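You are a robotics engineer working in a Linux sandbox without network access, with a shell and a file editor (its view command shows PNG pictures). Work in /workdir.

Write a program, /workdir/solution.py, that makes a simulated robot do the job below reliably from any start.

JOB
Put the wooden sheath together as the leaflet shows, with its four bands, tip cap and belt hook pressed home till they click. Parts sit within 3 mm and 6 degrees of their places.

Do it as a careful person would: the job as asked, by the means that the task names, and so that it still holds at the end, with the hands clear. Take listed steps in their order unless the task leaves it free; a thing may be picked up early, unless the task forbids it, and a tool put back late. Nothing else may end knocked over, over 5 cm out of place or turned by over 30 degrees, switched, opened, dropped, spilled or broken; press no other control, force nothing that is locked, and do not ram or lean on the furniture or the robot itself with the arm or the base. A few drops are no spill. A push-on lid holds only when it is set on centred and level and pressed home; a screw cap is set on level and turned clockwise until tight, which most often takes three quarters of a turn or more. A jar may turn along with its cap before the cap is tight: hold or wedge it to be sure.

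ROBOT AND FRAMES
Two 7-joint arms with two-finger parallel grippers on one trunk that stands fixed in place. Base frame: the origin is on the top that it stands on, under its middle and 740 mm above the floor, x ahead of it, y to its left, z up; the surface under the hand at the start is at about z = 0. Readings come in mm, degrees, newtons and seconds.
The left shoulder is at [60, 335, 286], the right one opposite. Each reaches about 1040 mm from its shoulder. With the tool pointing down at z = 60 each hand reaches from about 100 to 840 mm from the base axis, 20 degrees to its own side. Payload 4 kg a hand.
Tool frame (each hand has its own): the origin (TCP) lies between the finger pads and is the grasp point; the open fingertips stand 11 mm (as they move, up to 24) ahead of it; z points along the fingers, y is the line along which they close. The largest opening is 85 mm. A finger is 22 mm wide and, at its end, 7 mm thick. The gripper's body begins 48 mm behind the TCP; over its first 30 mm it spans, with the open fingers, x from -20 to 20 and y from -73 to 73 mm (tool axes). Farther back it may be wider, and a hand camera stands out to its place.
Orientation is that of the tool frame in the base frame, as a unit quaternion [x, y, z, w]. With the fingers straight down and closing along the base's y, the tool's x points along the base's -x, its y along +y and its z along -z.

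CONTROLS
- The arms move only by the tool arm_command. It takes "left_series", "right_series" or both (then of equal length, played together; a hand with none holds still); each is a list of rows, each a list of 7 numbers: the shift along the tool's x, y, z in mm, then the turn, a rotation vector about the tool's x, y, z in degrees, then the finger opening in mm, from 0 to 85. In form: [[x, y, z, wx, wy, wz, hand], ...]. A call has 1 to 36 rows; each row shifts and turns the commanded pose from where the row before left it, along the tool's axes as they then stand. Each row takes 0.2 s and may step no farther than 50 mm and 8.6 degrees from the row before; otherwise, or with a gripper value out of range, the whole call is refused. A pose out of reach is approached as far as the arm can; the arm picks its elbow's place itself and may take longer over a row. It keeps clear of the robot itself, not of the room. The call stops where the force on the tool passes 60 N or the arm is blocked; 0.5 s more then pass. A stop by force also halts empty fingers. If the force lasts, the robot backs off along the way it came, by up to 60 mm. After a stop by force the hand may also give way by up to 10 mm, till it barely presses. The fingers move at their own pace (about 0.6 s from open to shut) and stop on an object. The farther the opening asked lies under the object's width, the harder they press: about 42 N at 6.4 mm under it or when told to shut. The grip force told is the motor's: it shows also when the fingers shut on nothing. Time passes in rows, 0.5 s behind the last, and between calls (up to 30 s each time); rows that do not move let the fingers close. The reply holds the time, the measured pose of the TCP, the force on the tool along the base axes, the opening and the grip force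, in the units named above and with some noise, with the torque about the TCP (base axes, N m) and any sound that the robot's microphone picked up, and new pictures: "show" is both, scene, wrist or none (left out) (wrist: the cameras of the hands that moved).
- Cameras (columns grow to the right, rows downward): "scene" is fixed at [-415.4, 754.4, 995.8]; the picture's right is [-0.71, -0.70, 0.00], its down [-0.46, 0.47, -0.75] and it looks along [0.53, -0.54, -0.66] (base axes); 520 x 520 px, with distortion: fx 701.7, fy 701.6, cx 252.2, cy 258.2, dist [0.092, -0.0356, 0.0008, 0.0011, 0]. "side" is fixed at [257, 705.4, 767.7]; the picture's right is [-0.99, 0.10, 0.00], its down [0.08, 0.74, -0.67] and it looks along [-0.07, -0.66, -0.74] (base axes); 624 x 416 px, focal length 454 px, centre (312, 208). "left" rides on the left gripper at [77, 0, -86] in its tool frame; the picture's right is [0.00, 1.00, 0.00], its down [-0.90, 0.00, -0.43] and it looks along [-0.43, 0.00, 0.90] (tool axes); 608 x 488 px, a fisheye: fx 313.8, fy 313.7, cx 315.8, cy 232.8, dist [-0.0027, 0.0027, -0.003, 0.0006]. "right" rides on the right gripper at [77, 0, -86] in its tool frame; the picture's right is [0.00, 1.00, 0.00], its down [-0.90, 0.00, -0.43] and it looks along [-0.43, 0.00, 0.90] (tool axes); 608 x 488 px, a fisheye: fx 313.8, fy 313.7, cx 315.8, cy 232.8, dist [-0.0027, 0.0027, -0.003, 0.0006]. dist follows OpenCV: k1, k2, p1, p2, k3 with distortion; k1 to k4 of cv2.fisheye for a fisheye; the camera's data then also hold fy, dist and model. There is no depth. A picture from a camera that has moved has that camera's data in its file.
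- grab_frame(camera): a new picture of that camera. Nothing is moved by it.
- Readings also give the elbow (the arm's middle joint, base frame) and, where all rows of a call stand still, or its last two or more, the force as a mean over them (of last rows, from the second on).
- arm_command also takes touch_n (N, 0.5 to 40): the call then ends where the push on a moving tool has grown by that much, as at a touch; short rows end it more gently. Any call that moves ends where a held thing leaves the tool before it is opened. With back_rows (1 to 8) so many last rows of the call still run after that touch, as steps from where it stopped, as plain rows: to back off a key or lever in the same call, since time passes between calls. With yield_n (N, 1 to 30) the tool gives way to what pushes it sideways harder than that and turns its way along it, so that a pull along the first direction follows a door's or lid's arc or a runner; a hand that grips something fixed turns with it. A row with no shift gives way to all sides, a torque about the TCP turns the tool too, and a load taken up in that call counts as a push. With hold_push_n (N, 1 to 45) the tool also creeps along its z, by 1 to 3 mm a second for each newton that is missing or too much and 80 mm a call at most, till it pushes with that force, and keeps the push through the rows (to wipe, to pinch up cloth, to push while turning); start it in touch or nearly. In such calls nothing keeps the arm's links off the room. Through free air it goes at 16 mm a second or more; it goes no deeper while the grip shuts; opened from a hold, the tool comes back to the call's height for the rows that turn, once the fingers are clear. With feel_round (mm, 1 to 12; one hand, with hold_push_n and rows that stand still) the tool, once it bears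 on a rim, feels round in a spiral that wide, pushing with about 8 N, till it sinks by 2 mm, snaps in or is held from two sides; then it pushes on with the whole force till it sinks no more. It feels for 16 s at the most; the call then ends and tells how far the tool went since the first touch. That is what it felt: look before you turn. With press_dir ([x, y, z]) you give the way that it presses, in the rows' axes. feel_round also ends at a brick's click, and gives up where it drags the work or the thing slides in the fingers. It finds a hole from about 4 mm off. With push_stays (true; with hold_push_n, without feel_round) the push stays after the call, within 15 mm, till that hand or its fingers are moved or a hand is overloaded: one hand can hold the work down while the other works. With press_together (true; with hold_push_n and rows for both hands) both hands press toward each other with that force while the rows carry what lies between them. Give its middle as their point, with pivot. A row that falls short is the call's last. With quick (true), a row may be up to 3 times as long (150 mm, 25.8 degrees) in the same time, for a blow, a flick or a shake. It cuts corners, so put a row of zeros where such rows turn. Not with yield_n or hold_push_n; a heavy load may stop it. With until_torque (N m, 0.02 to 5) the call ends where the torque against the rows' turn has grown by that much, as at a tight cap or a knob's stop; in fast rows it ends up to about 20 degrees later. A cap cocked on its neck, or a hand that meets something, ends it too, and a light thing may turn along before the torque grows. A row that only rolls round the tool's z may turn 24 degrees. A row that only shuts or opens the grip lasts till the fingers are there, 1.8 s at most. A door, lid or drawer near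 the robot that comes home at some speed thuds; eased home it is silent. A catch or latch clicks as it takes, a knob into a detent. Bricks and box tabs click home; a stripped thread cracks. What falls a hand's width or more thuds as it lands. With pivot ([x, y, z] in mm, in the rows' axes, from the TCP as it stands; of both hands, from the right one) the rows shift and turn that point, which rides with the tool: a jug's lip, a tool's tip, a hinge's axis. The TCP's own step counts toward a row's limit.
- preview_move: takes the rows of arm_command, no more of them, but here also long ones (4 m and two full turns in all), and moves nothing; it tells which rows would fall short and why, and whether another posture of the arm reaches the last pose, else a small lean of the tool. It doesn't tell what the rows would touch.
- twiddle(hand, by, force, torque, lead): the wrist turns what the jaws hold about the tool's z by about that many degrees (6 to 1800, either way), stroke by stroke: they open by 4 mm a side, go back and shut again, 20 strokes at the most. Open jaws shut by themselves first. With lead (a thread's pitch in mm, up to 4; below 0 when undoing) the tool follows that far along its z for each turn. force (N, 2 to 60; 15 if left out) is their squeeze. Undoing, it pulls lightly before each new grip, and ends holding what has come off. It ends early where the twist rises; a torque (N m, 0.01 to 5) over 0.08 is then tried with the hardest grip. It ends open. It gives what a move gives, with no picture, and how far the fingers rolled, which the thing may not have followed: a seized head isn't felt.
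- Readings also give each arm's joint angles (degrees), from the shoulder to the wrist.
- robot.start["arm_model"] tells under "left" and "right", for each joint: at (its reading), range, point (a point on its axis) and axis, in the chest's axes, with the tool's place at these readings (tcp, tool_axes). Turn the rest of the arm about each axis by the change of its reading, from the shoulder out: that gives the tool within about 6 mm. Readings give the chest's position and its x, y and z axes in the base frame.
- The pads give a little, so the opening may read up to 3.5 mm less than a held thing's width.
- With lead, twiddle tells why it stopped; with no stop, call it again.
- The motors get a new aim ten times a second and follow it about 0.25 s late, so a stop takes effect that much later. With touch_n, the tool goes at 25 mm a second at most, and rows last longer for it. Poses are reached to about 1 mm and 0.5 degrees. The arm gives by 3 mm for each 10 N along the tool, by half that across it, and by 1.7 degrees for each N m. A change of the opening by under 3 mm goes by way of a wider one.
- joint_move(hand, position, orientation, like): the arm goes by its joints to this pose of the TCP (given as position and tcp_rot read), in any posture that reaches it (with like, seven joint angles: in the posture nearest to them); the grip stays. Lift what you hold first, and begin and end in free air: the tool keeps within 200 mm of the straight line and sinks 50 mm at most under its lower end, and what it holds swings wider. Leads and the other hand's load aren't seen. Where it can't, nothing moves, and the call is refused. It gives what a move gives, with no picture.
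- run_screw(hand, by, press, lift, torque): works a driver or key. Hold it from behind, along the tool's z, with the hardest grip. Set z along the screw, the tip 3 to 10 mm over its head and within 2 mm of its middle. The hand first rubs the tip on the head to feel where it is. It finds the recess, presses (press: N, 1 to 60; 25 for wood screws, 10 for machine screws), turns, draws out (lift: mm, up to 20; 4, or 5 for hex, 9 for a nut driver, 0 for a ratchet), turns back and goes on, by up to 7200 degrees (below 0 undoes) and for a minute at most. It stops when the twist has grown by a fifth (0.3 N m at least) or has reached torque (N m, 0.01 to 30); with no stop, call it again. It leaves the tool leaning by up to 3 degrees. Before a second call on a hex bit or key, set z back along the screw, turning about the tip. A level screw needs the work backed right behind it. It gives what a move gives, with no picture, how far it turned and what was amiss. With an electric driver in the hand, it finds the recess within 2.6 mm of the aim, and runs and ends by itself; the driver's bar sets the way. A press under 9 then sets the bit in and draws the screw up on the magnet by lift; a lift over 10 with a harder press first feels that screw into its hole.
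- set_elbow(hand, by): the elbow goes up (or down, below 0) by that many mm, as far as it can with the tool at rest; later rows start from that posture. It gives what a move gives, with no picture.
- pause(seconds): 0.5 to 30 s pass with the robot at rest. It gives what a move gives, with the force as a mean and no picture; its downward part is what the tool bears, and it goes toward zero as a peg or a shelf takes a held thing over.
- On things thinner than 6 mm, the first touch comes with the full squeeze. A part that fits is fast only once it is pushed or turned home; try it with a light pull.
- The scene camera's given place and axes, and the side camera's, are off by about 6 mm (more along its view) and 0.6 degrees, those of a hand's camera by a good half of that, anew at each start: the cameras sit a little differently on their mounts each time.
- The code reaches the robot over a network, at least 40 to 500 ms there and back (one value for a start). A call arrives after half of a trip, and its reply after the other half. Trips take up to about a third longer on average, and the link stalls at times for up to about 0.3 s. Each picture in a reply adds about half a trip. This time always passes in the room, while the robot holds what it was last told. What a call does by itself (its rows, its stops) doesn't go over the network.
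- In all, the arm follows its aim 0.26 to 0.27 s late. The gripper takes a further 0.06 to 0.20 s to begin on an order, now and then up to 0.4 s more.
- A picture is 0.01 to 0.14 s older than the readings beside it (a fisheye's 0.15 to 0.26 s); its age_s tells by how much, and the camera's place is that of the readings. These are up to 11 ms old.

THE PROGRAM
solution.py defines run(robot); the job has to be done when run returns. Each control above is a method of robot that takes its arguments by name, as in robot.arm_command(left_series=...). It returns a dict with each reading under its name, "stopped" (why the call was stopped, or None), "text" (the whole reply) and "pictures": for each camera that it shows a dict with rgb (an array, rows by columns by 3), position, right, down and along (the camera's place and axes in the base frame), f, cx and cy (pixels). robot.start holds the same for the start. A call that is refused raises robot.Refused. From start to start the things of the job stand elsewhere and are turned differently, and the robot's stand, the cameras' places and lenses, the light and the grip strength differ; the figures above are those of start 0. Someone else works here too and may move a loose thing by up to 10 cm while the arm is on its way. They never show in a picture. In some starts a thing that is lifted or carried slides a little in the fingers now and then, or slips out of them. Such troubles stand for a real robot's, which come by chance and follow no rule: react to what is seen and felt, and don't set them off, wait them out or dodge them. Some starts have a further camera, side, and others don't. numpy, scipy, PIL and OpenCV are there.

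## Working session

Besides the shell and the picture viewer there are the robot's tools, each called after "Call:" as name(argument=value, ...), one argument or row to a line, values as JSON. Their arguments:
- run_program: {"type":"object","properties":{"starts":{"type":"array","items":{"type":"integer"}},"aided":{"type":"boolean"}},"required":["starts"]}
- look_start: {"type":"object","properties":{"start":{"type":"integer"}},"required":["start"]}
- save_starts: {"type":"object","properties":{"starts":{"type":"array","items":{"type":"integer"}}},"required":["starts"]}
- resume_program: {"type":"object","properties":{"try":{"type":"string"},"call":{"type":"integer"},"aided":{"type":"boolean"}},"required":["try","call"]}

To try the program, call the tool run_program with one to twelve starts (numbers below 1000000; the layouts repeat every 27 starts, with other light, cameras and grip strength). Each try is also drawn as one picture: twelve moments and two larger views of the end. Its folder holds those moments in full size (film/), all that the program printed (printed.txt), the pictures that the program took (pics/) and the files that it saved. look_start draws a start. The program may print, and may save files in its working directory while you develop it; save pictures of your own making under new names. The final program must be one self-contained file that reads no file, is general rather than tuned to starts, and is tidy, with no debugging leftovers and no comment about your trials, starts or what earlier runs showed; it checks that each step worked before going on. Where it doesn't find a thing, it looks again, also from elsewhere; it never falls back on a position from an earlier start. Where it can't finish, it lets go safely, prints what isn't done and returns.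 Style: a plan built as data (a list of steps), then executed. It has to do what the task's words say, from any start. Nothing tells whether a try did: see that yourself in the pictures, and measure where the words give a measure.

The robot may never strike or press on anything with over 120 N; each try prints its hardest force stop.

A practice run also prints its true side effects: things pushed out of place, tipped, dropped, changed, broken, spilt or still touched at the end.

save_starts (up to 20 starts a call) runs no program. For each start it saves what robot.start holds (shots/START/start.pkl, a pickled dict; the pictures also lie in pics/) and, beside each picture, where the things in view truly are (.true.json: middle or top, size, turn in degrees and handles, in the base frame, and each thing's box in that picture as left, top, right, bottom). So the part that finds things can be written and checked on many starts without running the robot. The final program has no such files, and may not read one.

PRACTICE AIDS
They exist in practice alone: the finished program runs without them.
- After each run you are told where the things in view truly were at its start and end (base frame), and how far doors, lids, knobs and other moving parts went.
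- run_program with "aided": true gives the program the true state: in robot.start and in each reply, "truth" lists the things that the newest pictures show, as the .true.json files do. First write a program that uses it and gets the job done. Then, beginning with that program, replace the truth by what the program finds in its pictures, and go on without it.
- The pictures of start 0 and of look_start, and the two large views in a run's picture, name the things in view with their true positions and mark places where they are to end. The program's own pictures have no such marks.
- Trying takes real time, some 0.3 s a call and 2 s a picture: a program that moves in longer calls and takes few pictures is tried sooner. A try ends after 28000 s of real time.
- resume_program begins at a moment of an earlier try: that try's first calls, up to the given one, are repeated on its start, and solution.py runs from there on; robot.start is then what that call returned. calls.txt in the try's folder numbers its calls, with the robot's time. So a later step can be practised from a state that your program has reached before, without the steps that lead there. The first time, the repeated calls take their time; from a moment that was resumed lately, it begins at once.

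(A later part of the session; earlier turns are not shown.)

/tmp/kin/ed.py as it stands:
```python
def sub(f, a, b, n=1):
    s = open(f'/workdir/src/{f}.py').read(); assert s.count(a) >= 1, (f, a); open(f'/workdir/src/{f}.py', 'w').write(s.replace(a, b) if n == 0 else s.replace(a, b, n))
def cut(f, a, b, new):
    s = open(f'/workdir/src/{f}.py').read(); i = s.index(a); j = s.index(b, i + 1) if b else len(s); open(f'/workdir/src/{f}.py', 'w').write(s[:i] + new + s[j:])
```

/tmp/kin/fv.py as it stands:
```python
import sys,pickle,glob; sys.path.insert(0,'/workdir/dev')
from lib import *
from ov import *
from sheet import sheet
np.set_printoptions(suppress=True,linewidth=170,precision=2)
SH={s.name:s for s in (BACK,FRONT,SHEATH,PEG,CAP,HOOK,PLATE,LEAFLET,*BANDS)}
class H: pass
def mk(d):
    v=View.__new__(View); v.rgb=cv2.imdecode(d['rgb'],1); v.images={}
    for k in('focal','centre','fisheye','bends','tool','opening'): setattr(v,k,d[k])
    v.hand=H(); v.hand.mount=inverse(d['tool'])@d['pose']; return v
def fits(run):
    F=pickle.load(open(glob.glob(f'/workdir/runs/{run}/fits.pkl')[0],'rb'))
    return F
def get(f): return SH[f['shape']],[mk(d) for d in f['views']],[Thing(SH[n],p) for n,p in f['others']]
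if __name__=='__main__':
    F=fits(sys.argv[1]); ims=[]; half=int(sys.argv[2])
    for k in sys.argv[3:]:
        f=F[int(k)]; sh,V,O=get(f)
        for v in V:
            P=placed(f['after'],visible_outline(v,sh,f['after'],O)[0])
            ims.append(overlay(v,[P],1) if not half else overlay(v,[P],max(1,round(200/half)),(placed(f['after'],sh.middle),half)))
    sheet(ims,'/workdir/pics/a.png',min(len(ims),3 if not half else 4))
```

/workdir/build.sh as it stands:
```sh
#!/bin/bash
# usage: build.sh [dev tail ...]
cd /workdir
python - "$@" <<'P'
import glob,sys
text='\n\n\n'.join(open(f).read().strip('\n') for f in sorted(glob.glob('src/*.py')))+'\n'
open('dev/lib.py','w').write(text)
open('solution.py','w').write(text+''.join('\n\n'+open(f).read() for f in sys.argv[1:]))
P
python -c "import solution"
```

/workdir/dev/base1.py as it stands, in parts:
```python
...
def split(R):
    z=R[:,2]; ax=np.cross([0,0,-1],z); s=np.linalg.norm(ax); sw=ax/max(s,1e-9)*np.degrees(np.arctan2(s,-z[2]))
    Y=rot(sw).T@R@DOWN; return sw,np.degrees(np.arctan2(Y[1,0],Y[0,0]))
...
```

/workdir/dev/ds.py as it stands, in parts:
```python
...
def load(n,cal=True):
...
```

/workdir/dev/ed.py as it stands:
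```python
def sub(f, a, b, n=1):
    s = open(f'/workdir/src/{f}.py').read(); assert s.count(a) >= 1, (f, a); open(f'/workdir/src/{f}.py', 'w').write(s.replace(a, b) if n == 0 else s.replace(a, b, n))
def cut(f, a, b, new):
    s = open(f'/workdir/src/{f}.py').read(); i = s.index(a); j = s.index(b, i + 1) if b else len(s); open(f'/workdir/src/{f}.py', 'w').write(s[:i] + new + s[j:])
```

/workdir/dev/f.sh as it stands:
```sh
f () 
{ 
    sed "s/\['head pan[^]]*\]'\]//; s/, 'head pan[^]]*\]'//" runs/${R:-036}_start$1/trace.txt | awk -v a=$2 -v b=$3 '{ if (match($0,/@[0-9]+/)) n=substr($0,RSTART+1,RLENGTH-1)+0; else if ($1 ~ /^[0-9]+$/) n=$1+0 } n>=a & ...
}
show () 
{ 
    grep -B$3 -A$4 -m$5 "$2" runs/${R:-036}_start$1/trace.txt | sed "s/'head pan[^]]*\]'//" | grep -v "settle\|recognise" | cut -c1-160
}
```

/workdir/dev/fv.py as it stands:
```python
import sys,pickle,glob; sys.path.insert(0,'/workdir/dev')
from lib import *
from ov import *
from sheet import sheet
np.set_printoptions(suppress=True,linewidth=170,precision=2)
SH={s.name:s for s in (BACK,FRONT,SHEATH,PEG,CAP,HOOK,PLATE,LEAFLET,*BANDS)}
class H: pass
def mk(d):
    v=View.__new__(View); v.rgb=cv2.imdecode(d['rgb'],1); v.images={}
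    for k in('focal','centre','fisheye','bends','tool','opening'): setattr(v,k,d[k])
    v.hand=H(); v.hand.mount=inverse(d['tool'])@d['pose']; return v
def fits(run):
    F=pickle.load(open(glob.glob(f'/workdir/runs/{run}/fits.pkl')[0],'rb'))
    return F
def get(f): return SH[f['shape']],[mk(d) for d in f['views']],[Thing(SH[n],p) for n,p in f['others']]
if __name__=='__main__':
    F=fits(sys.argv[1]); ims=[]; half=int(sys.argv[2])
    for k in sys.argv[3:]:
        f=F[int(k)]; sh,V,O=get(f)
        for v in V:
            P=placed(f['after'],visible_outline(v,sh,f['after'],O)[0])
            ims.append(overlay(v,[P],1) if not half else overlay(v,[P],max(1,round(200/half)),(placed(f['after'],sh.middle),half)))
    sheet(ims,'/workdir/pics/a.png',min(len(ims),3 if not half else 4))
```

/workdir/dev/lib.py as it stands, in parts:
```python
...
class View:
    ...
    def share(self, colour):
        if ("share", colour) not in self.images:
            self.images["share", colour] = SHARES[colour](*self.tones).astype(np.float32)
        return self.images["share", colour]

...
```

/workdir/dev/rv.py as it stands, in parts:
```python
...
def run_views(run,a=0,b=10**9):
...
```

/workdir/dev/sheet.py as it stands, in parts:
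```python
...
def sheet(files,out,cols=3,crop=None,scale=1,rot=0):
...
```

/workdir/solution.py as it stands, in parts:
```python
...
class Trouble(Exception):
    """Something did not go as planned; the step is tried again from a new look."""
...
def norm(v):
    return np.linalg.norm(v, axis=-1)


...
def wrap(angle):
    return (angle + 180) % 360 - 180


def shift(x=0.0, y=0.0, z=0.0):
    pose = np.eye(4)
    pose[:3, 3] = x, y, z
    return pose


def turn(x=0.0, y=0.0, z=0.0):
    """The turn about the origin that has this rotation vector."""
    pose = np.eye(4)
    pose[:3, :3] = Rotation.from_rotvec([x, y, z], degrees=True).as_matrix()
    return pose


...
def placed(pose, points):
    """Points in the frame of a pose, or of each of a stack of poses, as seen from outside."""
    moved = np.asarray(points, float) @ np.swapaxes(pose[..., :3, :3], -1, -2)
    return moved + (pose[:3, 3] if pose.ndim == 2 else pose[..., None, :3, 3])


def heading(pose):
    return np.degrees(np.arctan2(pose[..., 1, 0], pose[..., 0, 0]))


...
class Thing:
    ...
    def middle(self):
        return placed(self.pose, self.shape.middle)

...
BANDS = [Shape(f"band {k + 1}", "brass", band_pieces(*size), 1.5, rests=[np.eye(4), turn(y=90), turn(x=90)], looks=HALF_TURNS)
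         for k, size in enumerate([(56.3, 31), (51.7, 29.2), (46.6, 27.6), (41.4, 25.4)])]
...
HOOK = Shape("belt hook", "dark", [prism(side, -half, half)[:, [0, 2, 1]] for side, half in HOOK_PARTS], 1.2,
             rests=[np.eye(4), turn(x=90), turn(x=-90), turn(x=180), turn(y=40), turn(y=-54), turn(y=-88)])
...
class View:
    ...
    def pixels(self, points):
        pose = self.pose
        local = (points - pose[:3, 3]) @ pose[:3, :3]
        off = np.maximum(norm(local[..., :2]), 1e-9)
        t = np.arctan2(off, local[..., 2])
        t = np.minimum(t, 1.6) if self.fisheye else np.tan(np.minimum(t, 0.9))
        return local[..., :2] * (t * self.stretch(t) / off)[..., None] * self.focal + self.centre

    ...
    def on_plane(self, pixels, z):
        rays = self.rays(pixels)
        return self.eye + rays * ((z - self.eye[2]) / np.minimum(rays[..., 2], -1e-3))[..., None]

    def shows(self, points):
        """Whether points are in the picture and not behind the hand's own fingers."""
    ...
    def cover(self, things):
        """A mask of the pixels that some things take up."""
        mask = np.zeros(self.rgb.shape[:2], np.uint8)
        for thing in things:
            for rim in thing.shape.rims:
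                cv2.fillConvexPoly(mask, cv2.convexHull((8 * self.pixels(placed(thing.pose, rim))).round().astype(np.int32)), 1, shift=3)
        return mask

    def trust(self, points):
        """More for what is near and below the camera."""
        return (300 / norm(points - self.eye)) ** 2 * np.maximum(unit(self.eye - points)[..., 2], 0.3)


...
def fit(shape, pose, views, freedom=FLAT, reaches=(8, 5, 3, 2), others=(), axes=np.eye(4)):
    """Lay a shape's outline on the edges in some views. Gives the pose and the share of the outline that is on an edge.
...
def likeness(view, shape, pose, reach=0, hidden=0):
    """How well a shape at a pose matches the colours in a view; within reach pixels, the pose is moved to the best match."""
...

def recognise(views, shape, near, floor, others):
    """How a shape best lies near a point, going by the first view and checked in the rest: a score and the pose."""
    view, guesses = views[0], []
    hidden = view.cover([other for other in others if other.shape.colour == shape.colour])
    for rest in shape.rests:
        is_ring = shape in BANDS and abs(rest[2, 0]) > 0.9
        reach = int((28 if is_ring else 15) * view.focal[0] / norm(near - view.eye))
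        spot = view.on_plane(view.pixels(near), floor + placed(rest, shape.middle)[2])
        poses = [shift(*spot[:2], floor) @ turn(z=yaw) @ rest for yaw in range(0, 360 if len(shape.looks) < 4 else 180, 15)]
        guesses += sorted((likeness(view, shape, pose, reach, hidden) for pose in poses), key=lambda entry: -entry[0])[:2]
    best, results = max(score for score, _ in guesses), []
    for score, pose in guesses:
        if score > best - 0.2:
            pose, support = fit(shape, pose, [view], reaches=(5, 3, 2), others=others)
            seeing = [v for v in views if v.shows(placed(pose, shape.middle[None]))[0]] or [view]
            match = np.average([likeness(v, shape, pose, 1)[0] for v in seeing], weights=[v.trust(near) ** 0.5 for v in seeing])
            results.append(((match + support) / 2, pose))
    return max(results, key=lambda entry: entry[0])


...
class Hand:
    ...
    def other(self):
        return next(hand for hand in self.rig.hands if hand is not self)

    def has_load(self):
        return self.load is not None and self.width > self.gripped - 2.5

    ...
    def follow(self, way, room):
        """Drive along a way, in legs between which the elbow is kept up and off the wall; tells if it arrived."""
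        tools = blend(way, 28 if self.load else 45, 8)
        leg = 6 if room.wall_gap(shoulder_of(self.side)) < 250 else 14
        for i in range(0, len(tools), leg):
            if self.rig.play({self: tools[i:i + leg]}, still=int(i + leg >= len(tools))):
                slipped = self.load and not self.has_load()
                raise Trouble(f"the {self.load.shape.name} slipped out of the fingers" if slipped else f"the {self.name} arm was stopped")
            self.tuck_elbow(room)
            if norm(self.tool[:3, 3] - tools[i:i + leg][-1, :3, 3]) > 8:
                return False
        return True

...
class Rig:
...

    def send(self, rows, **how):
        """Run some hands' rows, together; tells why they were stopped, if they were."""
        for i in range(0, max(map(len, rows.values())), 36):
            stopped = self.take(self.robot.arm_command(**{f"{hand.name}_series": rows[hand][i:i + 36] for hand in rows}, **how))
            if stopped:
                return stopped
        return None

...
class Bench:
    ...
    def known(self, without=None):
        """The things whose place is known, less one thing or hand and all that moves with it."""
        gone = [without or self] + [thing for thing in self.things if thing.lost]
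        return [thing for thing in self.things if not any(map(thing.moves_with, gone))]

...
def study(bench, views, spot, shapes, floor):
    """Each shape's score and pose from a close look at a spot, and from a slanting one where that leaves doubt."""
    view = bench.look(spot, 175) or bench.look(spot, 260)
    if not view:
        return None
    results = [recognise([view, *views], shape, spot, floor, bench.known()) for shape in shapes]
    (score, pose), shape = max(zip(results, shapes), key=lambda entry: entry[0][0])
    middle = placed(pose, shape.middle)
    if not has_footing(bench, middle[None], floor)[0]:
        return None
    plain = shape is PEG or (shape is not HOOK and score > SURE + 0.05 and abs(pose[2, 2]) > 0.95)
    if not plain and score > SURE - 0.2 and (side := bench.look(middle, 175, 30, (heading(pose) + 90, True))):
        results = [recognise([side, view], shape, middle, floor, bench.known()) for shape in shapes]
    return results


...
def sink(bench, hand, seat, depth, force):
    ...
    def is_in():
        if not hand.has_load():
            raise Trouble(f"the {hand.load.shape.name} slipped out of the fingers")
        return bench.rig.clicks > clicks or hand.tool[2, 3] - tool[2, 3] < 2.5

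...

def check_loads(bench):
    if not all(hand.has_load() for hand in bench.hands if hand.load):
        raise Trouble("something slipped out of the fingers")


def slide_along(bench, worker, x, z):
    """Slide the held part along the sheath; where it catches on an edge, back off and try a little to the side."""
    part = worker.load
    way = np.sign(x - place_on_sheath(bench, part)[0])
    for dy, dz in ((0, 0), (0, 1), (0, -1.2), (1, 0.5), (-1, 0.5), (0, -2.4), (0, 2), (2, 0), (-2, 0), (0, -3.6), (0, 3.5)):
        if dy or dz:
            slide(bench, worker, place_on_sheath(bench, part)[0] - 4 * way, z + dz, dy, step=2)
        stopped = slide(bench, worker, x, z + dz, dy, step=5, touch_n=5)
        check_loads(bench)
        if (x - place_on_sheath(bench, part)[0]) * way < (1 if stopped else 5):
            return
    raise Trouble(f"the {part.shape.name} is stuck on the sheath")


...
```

View /workdir/runs/043_start214/film.png

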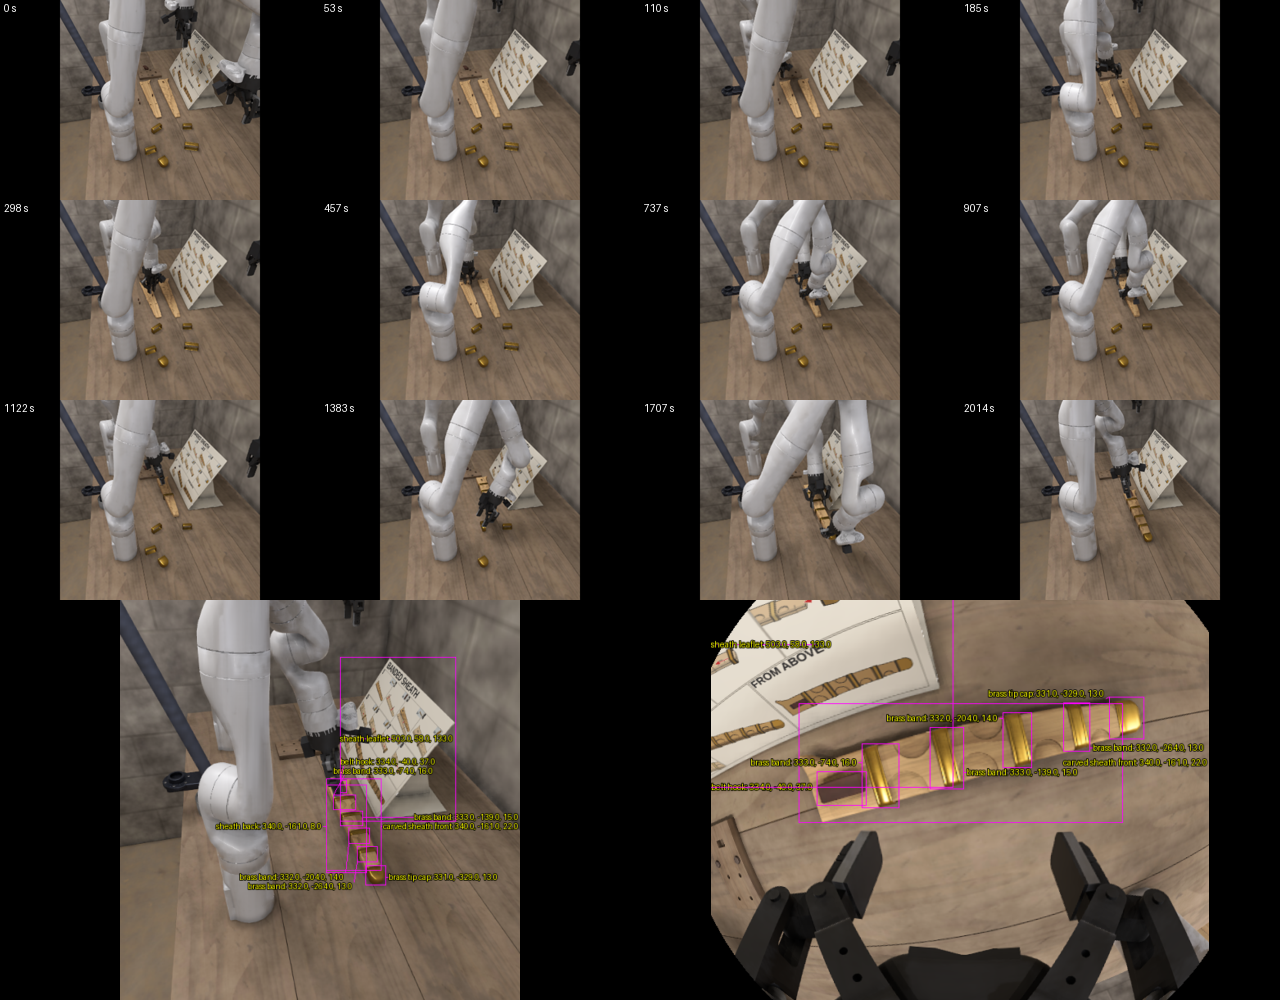

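```bash
cd /workdir; ls runs/043_start214/pics | grep png | tr '\n' ' ' | sed 's/.png//g' | cut -c1-2400; echo; awk '{print $4,$5,$6}' runs/043_start214/calls.txt | sort | uniq -c; cat runs/043_start214/printed.txt; cat runs/043_start214/pics/$(ls runs/043_start214/pics | grep json | sed -n 60p) | head -c 600; cat dev/rv.py
```

```text
000_left 000_right 000_scene 000_side 010_left 019_right 024_right 027_right 031_right 035_right 044_left 047_left 051_left 054_left 059_left 062_left 066_left 071_left 078_left 082_left 085_left 089_left 092_left 096_left 1009_left 1016_right 1032_left 103_right 1041_left 1042_right 1064_left 1068_left 106_right 1088_left 1094_right 1109_right 110_right 1112_right 1120_left 1124_left 1128_left 1132_left 1136_left 1139_left 113_right 1142_left 1149_right 1163_left 1174_left 1175_right 118_right 1199_left 1203_left 122_right 1234_right 1237_right 1240_right 1244_right 1247_right 1250_right 1253_right 1260_left 1263_left 1267_left 1271_left 1276_left 1280_left 1284_left 1287_left 1290_left 1293_left 1296_left 129_right 1301_left 1304_left 1308_left 1312_left 1315_left 1322_right 1325_right 1329_right 1335_left 1339_left 133_right 1343_left 1349_right 1363_right 136_right 1377_right 139_right 143_right 146_right 151_right 154_right 162_right 166_right 169_right 173_right 181_left 186_left 191_left 196_left 200_left 203_left 210_left 213_left 216_left 220_left 223_left 226_left 229_left 232_left 247_left 259_left 273_left 297_right 309_right 337_right 352_right 368_right 372_right 383_right 393_right 397_right 402_right 422_right 426_right 452_left 455_left 458_left 463_left 468_left 472_left 476_left 479_left 482_left 485_left 488_left 491_left 495_left 499_left 522_right 540_left 550_left 551_right 574_left 578_left 637_right 645_left 680_right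 687_left 725_right 730_right 751_right 766_left 777_left 778_right 799_left 804_left 850_right 857_left 881_right 895_left 906_left 907_right 934_left 940_right 962_right 975_left 985_left 986_right 

    928 arm_command  
    167 grab_frame  
    207 preview_move  
      9 set_elbow  
slide band 1 on: the left arm was stopped
slide tip cap on: the tip cap did not come up
The sheath is put together.
{"position": [374.7, -127.0, 379.3], "right": [0.866, 0.5001, -0.0014], "down": [0.492, -0.8515, 0.1817], "along": [0.0897, -0.158, -0.9834], "f": 313.8, "cx": 315.8, "cy": 232.8, "fy": 313.7, "dist": [-0.0027, 0.0027, -0.003, 0.0006], "model": "fisheye", "age_s": 0.235}import sys,glob,pickle,json; sys.path.insert(0,'/workdir/dev')
from fv import *
from PIL import Image
def run_views(run,a=0,b=10**9):
    d='/workdir/runs/'+run; V,M=pickle.load(open(d+'/views.pkl','rb'))
    fs=sorted((f for f in glob.glob(d+'/pics/*.png') if not f.split('/')[-1].startswith('000')),key=lambda f:int(f.split('/')[-1].split('_')[0]))
    out={}
    for f,(n,name,tool,opening,mount) in zip(fs,V):
        assert name in f
        if a<=n<=b:
            p=json.load(open(f[:-4]+'.json')); p['rgb']=np.array(Image.open(f).convert('RGB')); h=H(); h.tool,h.width,h.mount,h.name=tool,opening,mount if n>120 else M[name],name
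            out[n]=View(p,h)
    return out
if __name__=='__main__':
    V=run_views(sys.argv[1],int(sys.argv[2]),int(sys.argv[3])); ims=[]
    for n,v in V.items():
        if len(sys.argv)>4 and str(n) not in sys.argv[4:]: continue
        im=v.rgb.copy(); cv2.putText(im,str(n),(4,20),0,.7,(0,255,255),2); ims.append(im)
    sheet(ims,'/workdir/pics/a.png',4,scale=.8)
```

```bash
cd /workdir; cp solution.py dev/final_043.py; ./build.sh dev/trace.py
```

```text
(no output)
```

Call:
run_program(
  starts=[214,219,220],
)

```text
start 214: the program ran to its end; ended at 1295 s after 852 calls; force stops 0; side effects: none; picture: runs/044_start214/film.png
truly, at the start (base frame, mm): sheath back middle [237.0, -2.0, 6.0], turned -103.0 degrees; carved sheath front middle [340.0, -17.0, 9.0], turned -91.0 degrees; sheath peg middle [161.0, -10.0, 8.0], turned -77.0 degrees; sheath peg middle [163.0, -40.0, 8.0], turned 44.0 degrees; sheath peg middle [241.0, -2.0, 19.0], turned 169.0 degrees; brass band middle [327.0, -377.0, 16.0], turned 71.0 degrees; brass band middle [209.0, -247.0, 15.0], turned -62.0 degrees; brass band middle [158.0, -356.0, 14.0], turned -76.0 degrees; brass band middle [351.0, -265.0, 13.0], turned -144.0 degrees; brass tip cap middle [197.0, -421.0, 12.0], turned 97.0 degrees; belt hook middle [261.0, 315.0, 14.0], turned 113.0 degrees; sheath leaflet middle [503.0, 58.0, 133.0], turned -92.0 degrees
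truly, at the end (base frame, mm): sheath back middle [333.0, -20.0, 7.0], turned 176.0 degrees; carved sheath front middle [333.0, -20.0, 22.0], turned -91.0 degrees; brass band middle [327.0, 67.0, 16.0], turned 177.0 degrees; brass band middle [326.0, 2.0, 15.0], turned 7.0 degrees; brass band middle [325.0, -63.0, 14.0], turned 1.0 degrees; brass band middle [325.0, -123.0, 13.0], turned 162.0 degrees; brass tip cap middle [324.0, -188.0, 12.0], turned 172.0 degrees; belt hook middle [327.0, 101.0, 37.0], turned -91.0 degrees; sheath leaflet middle [503.0, 58.0, 133.0], turned -92.0 degrees
The sheath is put together.
cpu 35 heard snap@438 snap@511 snap@587 snap@643 snap@696 snap@844

start 219: the program ran to its end; ended at 1338 s after 744 calls; force stops 0; side effects: none; picture: runs/044_start219/film.png
truly, at the start (base frame, mm): sheath back middle [231.0, 85.0, 6.0], turned -106.0 degrees; carved sheath front middle [332.0, 62.0, 9.0], turned -92.0 degrees; sheath peg middle [357.0, 288.0, 8.0], turned -124.0 degrees; sheath peg middle [157.0, 240.0, 8.0], turned 22.0 degrees; sheath peg middle [223.0, 287.0, 8.0], turned 39.0 degrees; sheath peg middle [416.0, 189.0, 8.0], turned -178.0 degrees; brass band middle [349.0, -204.0, 16.0], turned 124.0 degrees; brass band middle [255.0, -166.0, 15.0], turned -81.0 degrees; brass band middle [149.0, -106.0, 14.0], turned -83.0 degrees; brass band middle [337.0, -137.0, 13.0], turned -133.0 degrees; brass tip cap middle [154.0, -315.0, 12.0], turned 98.0 degrees; belt hook middle [143.0, 98.0, 14.0], turned -153.0 degrees; sheath leaflet middle [561.0, 133.0, 133.0], turned -95.0 degrees
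truly, at the end (base frame, mm): sheath back middle [379.0, -38.0, 7.0], turned 178.0 degrees; carved sheath front middle [379.0, -38.0, 22.0], turned -90.0 degrees; brass band middle [372.0, 48.0, 16.0], turned 180.0 degrees; brass band middle [372.0, -17.0, 15.0], turned 1.0 degrees; brass band middle [372.0, -82.0, 14.0], turned 161.0 degrees; brass band middle [372.0, -142.0, 13.0], turned 178.0 degrees; brass tip cap middle [372.0, -207.0, 12.0], turned 1.0 degrees; belt hook middle [372.0, 82.0, 37.0], turned -90.0 degrees; sheath leaflet middle [561.0, 133.0, 133.0], turned -95.0 degrees
put peg 1 in: the right hand found no free way
slide band 3 on: the band 3 is not where it was
The sheath is put together.
cpu 30 heard snap@369 snap@436 snap@524 snap@575 snap@709 snap@736

start 220: the program ran to its end; ended at 1406 s after 705 calls; force stops 0; side effects: none; picture: runs/044_start220/film.png
truly, at the start (base frame, mm): sheath back middle [223.0, 62.0, 6.0], turned -102.0 degrees; carved sheath front middle [329.0, -3.0, 9.0], turned -92.0 degrees; sheath peg middle [391.0, 9.0, 8.0], turned -70.0 degrees; sheath peg middle [100.0, 171.0, 8.0], turned -126.0 degrees; sheath peg middle [293.0, 404.0, 8.0], turned 83.0 degrees; sheath peg middle [436.0, 247.0, 8.0], turned -95.0 degrees; brass band middle [291.0, -320.0, 16.0], turned 64.0 degrees; brass band middle [217.0, -190.0, 15.0], turned -122.0 degrees; brass band middle [189.0, -341.0, 14.0], turned -48.0 degrees; brass band middle [306.0, -235.0, 13.0], turned -143.0 degrees; brass tip cap middle [182.0, -437.0, 12.0], turned 121.0 degrees; belt hook middle [140.0, 376.0, 14.0], turned -19.0 degrees; sheath leaflet middle [543.0, -21.0, 133.0], turned -88.0 degrees
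truly, at the end (base frame, mm): sheath back middle [356.0, 22.0, 7.0], turned -71.0 degrees; carved sheath front middle [356.0, 22.0, 22.0], turned -91.0 degrees; brass band middle [351.0, 109.0, 16.0], turned -72.0 degrees; brass band middle [350.0, 44.0, 15.0], turned -35.0 degrees; brass band middle [348.0, -21.0, 14.0], turned -163.0 degrees; brass band middle [347.0, -81.0, 13.0], turned -18.0 degrees; brass tip cap middle [345.0, -146.0, 12.0], turned -178.0 degrees; belt hook middle [352.0, 143.0, 37.0], turned -91.0 degrees; sheath leaflet middle [543.0, -21.0, 133.0], turned -88.0 degrees
The sheath is put together.
cpu 28 heard snap@387 snap@453 snap@523 snap@596 snap@643 snap@697
```

```bash
cd /workdir; cp dev/final_043.py solution.py; cat > dev/mont.py <<'E'
import sys,glob,cv2,numpy as np
run=sys.argv[1]; ims=[]
for n in sys.argv[2:]:
    f=glob.glob(f'/workdir/runs/{run}/pics/{n}_*.png')[0]; im=cv2.imread(f); cv2.putText(im,n,(4,24),0,.9,(0,255,255),2); ims.append(cv2.resize(im,None,fx=.66,fy=.66,interpolation=cv2.INTER_AREA))
while len(ims)%4: ims.append(ims[0]*0)
cv2.imwrite('/workdir/pics/a.png',np.vstack([np.hstack(ims[i:i+4]) for i in range(0,len(ims),4)]))
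E
python dev/mont.py 043_start214 393 397 402 422 426 452 455 458 463 495 499 540; source dev/f.sh; R=044; f 214 700 850 | grep -v "settle\|^ *[0-9]* [lr] .*touch $\|likeness" | cut -c1-140 | head -40; ls runs/043_start219/pics | grep png | sort -n | tr '\n' ' ' | sed 's/.png//g; s/_left/l/g; s/_right/r/g' | cut -c200-900
```

```text
== put the belt hook in @701 t=1074 cpu=27
    fit#55 confirm sheath support 0.85 d [-2.4  0.2  0.0] [-0.0  0.0  0.2] at [333.4 -18.4  16.5] -90.84 
    home [1, 1, 1, 1, 1]    seats [0.0 0.0 0.0 0.0 0.0]
  take_stock @742 ['belt hook']
    recognise belt hook @746 [266.0 300.0  15.0] 0.53 [259.8 314.8  13.0] yaw 110 up 1
    recognise belt hook @750 [259.8 314.8  13.0] 0.26 [269.7 310.8  11.2] yaw 92 up 1
    recognise belt hook @755 [258.0 328.0  15.0] 0.53 [259.4 319.2  22.5] yaw -66 up 1
    recognise belt hook @759 [259.4 319.2  22.5] 0.28 [265.9 319.6  13.0] yaw 135 up 1
    recognise belt hook @762 [358.0 104.0  15.0] 0.16 [338.8 111.2  11.2] yaw -0 up 1
    recognise belt hook @765 [ 346.0 -152.0   15.0] 0.15 [ 350.2 -145.0   24.7] yaw -107 up 0
    recognise belt hook @768 [350.0 -40.0  15.0] 0.11 [345.9 -31.7   8.8] yaw -95 up 0
    recognise belt hook @771 [ 350.0 -108.0   15.0] 0.20 [355.4 -91.9  22.5] yaw -92 up 1
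    recognise belt hook @774 [354.0  24.0  15.0] 0.09 [348.8  26.1  11.2] yaw -89 up 1
  take_stock @801 ['belt hook']
    recognise belt hook @805 [258.0 324.0  15.0] 0.47 [259.0 319.0  22.5] yaw -69 up 1
    recognise belt hook @811 [259.0 319.0  22.5] 0.28 [265.3 308.4  13.0] yaw 76 up -1
    recognise belt hook @815 [270.0 296.0  15.0] 0.39 [261.8 310.3  13.0] yaw 110 up 1
    recognise belt hook @819 [261.8 310.3  13.0] 0.56 [260.0 314.5  13.0] yaw 111 up 1
  take @819 belt hook right lean -0 w18 open 26 cost 3.8 at [262.9 306.9  34.6] yaw 111
    fit#56 confirm belt hook support 0.70 d [-0.4 -0.9  0.0] [-0.0 -0.0  0.0] at [260.9 314.4  13.0] 111.02 
    fit#57 look_in_hand belt hook support 0.55 d [-1.1  0.0 -0.0] [ 0.0 -0.1  0.0] at [326.8  99.1  79.6] -91.16 
    fit#58 confirm sheath support 0.64 d [ 1.8 -0.7  0.0] [-0.0  0.0 -0.2] at [332.7 -20.3  16.5] -91.01 
  sink @836 
      844 r [327.4 110.7  57.4] F [ 0.3  0.3 -0.4] T [-23   1  -2] w 17.9 touch ['heard: snap', 'row 8 (right hand): force']
  let_go @844 right F [ 0.3  0.3 -0.4]
== check the finished sheath @846 t=1288 cpu=34
    fit#59 confirm sheath support 0.92 d [-1.5  0.3  0.0] [-0.0 -0.0  0.2] at [333.1 -18.8  16.5] -90.80 
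    home [1, 1, 1, 1, 1]    seats [0.0 0.0 0.0 0.0 0.0]
178r 199r 211r 223r 237r 255r 268r 286r 290r 301r 313r 316r 319r 323r 326r 329r 333r 340l 343l 347l 351l 356l 360l 382l 389r 396r 399r 403r 407r 410r 414r 421r 424r 428r 432r 435r 439r 449r 458r 462r 465r 468r 471r 479l 482l 485l 488l 491l 494l 499l 503l 510r 513r 516r 519r 523r 527r 531r 535r 538r 541r 544r 551l 555l 559l 563l 566l 589l 592l 595l 598l 605r 618l 627l 628r 646l 650l 685r 689r 707r 721l 730l 731r 756l 760l 781r 795l 804l 805r 827l 834r 849l 860l 861r 885l 890l 913r 927l 937l 938r 965l 969l 999r 1010r 1020r 
```

View /workdir/pics/a.png

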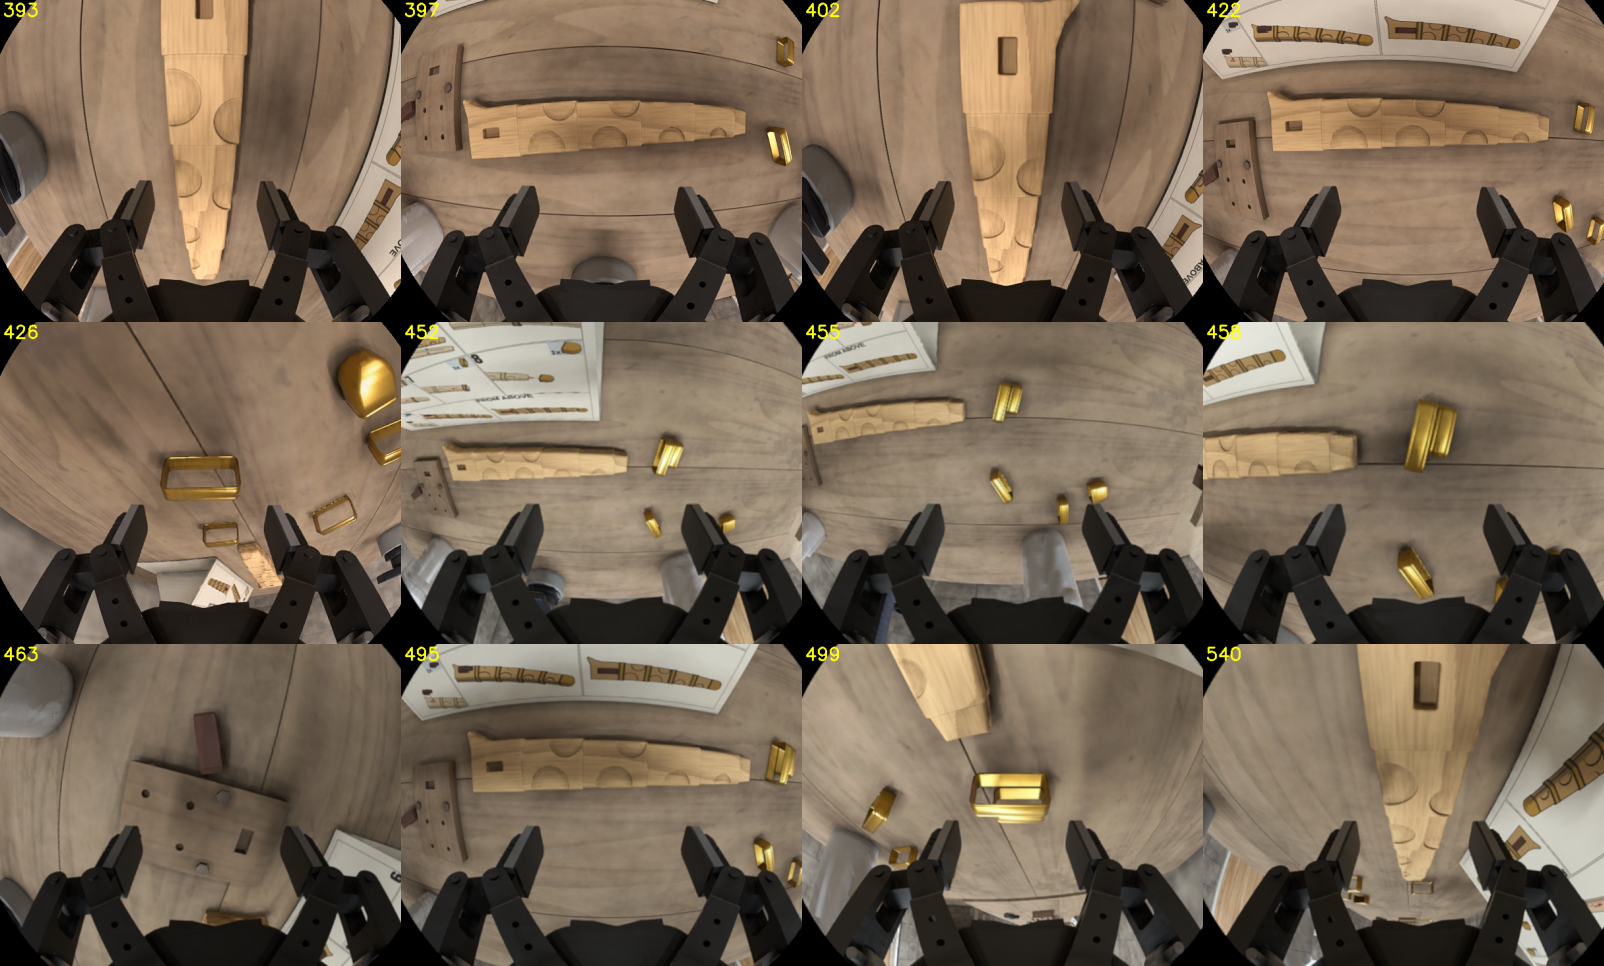

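```bash
cd /workdir; python dev/mont.py 043_start219 389 396 399 403 414 421 439 449 458 510 566 605; cp pics/a.png pics/b.png; cd dev; cat > hk.py <<'E'
from rv import *
V=run_views('044_start214',740,825); ims=[]
for n in (746,750,811,819):
    v=V[n]; im=v.rgb.copy(); cv2.putText(im,str(n),(4,20),0,.7,(0,255,255),2); ims.append(im)
for n in (746,750,811,819):
    ims.append(np.repeat((V[n].share('dark')*255).astype(np.uint8)[...,None],3,2))
sheet(ims,'/workdir/pics/a.png',4,scale=.66)
E
python hk.py
```

```text
(no output)
```

View /workdir/pics/a.png

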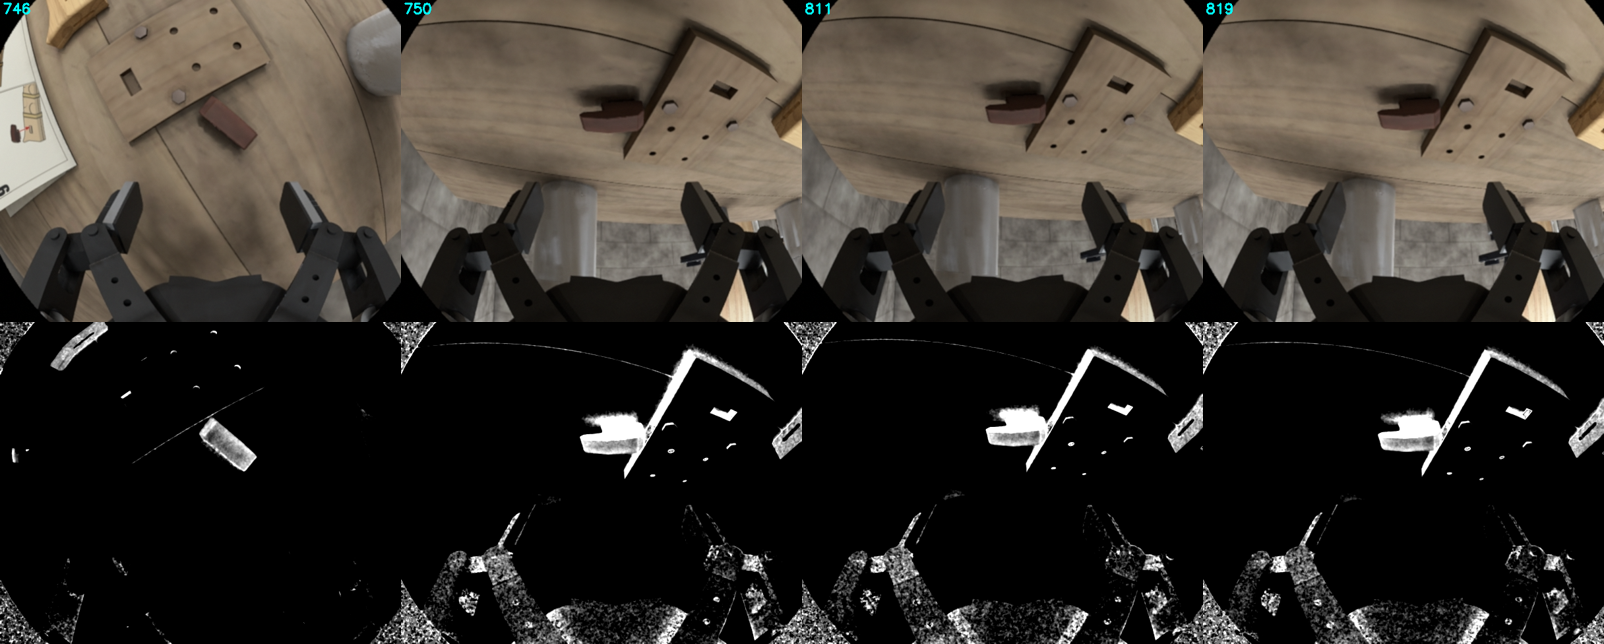

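View /workdir/pics/b.png

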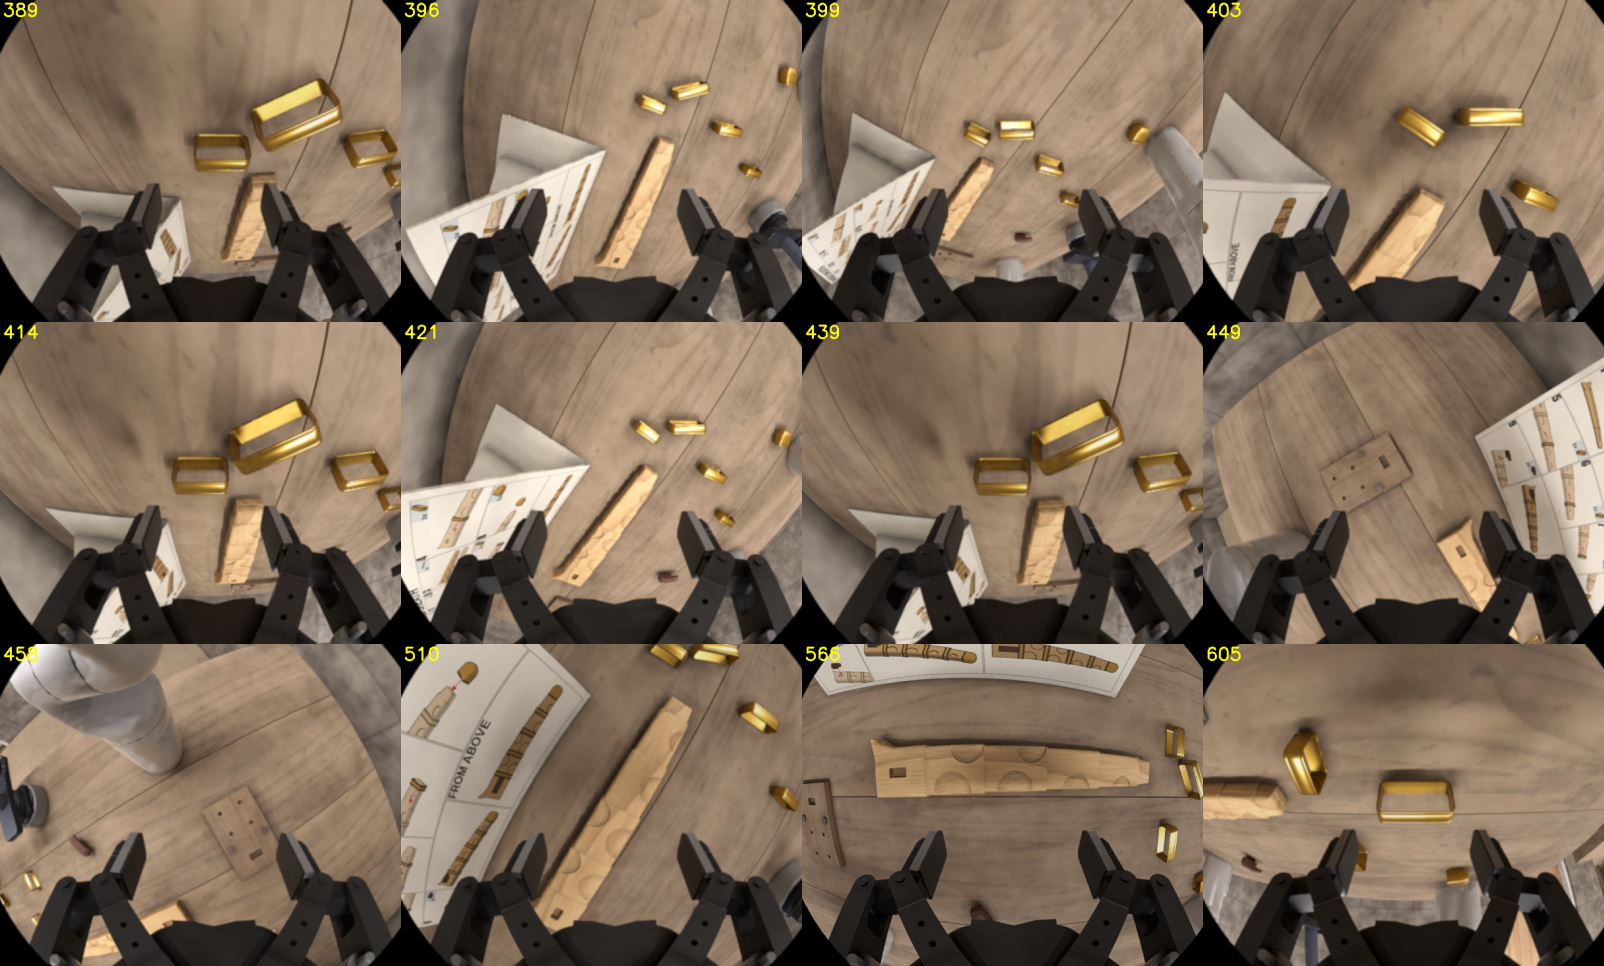

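```bash
cd /workdir/dev; cat > e.py <<'E'
from ed import *
cut('40_finding', 'def recognise(', None, '''def recognise(views, shape, near, floor, others, hint=None):
    """How a shape best lies near a point, going by the first view and checked in the rest: a score and the pose.

    A pose that is given as a hint is tried too, either way round.
    """
    view, guesses = views[0], []
    hidden = view.cover([other for other in others if other.shape.colour == shape.colour])
    for rest in shape.rests:
        is_ring = shape in BANDS and abs(rest[2, 0]) > 0.9
        reach = int((28 if is_ring else 15) * view.focal[0] / norm(near - view.eye))
        spot = view.on_plane(view.pixels(near), floor + placed(rest, shape.middle)[2])
        poses = [shift(*spot[:2], floor) @ turn(z=yaw) @ rest for yaw in range(0, 360 if len(shape.looks) < 4 else 180, 15)]
        guesses += sorted((likeness(view, shape, pose, reach, hidden) for pose in poses), key=lambda entry: -entry[0])[:2]
    best, results = max(score for score, _ in guesses), []
    poses = [pose for score, pose in guesses if score > best - 0.2]
    if hint is not None:
        poses += [hint, shift(*2 * placed(hint, shape.middle)[:2]) @ turn(z=180) @ hint]
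    for guess in poses:
        pose, support = fit(shape, guess, [view], reaches=(5, 3, 2), others=others)
        seeing = [v for v in views if v.shows(placed(pose, shape.middle[None]))[0]] or [view]
        match = np.average([likeness(v, shape, pose, 1)[0] for v in seeing], weights=[v.trust(near) ** 0.5 for v in seeing])
        results.append(((match + support) / 2, pose))
    return max(results, key=lambda entry: entry[0])
''')
sub('65_survey', '''        results = [recognise([side, view], shape, middle, floor, bench.known()) for shape in shapes]
''', '''        results = [recognise([side, view], shape, middle, floor, bench.known(), hint) for shape, (_, hint) in zip(shapes, results)]
''')
sub('50_arms', '''                slipped = self.load and not self.has_load()
                raise Trouble(f"the {self.load.shape.name} slipped out of the fingers" if slipped else f"the {self.name} arm was stopped")
''', '''                self.rig.check_loads()
                raise Trouble(f"the {self.name} arm was stopped on its way")
''')
sub('50_arms', '''    def send(self, rows, **how):
''', '''    def check_loads(self):
        for hand in self.hands:
            if hand.load and not hand.has_load():
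                raise Trouble(f"the {hand.load.shape.name} slipped out of the fingers")

    def send(self, rows, **how):
''')
cut('80_banding', 'def check_loads(bench):', 'def slide_along', '')
sub('80_banding', 'check_loads(bench)', 'bench.rig.check_loads()', 0)
sub('75_joining', '''        if not hand.has_load():
            raise Trouble(f"the {hand.load.shape.name} slipped out of the fingers")
''', '''        bench.rig.check_loads()
''')
E
python e.py; cd ..; ./build.sh; grep -n "check_loads" solution.py; cd dev; cat > hk.py <<'E'
from rv import *
import re
np.set_printoptions(suppress=True,precision=1)
n_all=0
for d in sorted(glob.glob('/workdir/runs/'+sys.argv[1])):
    run=d.split('/')[-1]
    L=[(int(m[1]),np.array(m[2].split(),float),float(m[3]),np.array(m[4].split(),float)) for m in re.finditer(r'recognise belt hook @(\d+) \[(.*?)\] ([\d.-]+) \[(.*?)\]',open(d+'/trace.txt').read())]
    for a,b in zip(L,L[1:]):
        if norm(a[3]-b[1])<0.2 and a[1][2]==15:
            V=run_views(run,a[0],b[0]); top,side=V[a[0]],V[b[0]]
            s,p=recognise([top],HOOK,a[1],0,[]); m=placed(p,HOOK.middle)
            s0,p0=recognise([side,top],HOOK,m,0,[]); s1,p1=recognise([side,top],HOOK,m,0,[],p); n_all+=1
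            if s1>s0+0.02 or abs(wrap(heading(p0)-heading(p1)))>6 or norm(placed(p0,HOOK.middle)-placed(p1,HOOK.middle))>1.5:
                print(run,a[0],f'{s0:.2f}',placed(p0,HOOK.middle),f'{heading(p0):.0f} -> {s1:.2f}',placed(p1,HOOK.middle),f'{heading(p1):.0f}')
print(n_all,'pairs')
E
export OMP_NUM_THREADS=1; time python hk.py '04[0124]_*'
```

```text
989:                self.rig.check_loads()
1020:    def check_loads(self):
1871:        bench.rig.check_loads()
2135:        bench.rig.check_loads()
2146:    bench.rig.check_loads()
2261:    bench.rig.check_loads()
041_start189 113 0.33 [448.5 367.4   8.8] -74 -> 0.71 [435.1 365.7  13. ] 112
53 pairs
real	0m48.806s
user	0m48.230s
sys	0m0.148s
```

```bash
cd /workdir; md5sum solution.py dev/final_043.py dev/lib.py; diff -r src dev/src_043 | grep -c '^[<>]'; cd dev; export OMP_NUM_THREADS=1; sed 's/if s1>s0+0.02 or/if True or/' hk.py > hk2.py; python hk2.py '044_start214'; grep -n "recognise belt hook\|find_plate" ../runs/044_start214/trace.txt | head -12 | cut -c1-150
```

```text
9f638b33af1689c93370bcbdd9e0bd21  solution.py
ce4d2fd93445bfc5f199575505211495  dev/final_043.py
9f638b33af1689c93370bcbdd9e0bd21  dev/lib.py
46
044_start214 158 0.25 [269.4 308.4  24.7] 83 -> 0.25 [269.4 308.4  24.7] 83
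044_start214 167 0.28 [270.2 310.8  13. ] 92 -> 0.28 [270.2 310.8  13. ] 92
044_start214 746 0.25 [271.2 310.9  11.2] 91 -> 0.25 [271.2 310.9  11.2] 91
044_start214 755 0.28 [265.9 319.6  13. ] 135 -> 0.28 [265.9 319.6  13. ] 135
044_start214 805 0.28 [265.2 308.5  13. ] 76 -> 0.28 [265.2 308.5  13. ] 76
044_start214 815 0.56 [260.  314.5  13. ] 111 -> 0.56 [260.  314.5  13. ] 111
6 pairs
13:    fit#5 find_plate plate support 0.32 d [ 0.0 -0.2  0.0] [0.0 0.0 0.1] at [272.5 239.8  11.0] 0.13 
19:    recognise belt hook @158 [266.0 300.0  15.0] 0.56 [260.2 314.8  13.0] yaw 112 up 1
20:    recognise belt hook @163 [260.2 314.8  13.0] 0.29 [266.4 319.0  13.0] yaw 138 up 1
21:    recognise belt hook @167 [258.0 328.0  15.0] 0.53 [259.7 319.0  22.5] yaw -65 up 1
22:    recognise belt hook @171 [259.7 319.0  22.5] 0.28 [270.2 310.8  13.0] yaw 92 up -1
356:    recognise belt hook @746 [266.0 300.0  15.0] 0.53 [259.8 314.8  13.0] yaw 110 up 1
357:    recognise belt hook @750 [259.8 314.8  13.0] 0.26 [269.7 310.8  11.2] yaw 92 up 1
358:    recognise belt hook @755 [258.0 328.0  15.0] 0.53 [259.4 319.2  22.5] yaw -66 up 1
359:    recognise belt hook @759 [259.4 319.2  22.5] 0.28 [265.9 319.6  13.0] yaw 135 up 1
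360:    recognise belt hook @762 [358.0 104.0  15.0] 0.16 [338.8 111.2  11.2] yaw -0 up 1
361:    recognise belt hook @765 [ 346.0 -152.0   15.0] 0.15 [ 350.2 -145.0   24.7] yaw -107 up 0
362:    recognise belt hook @768 [350.0 -40.0  15.0] 0.11 [345.9 -31.7   8.8] yaw -95 up 0
```

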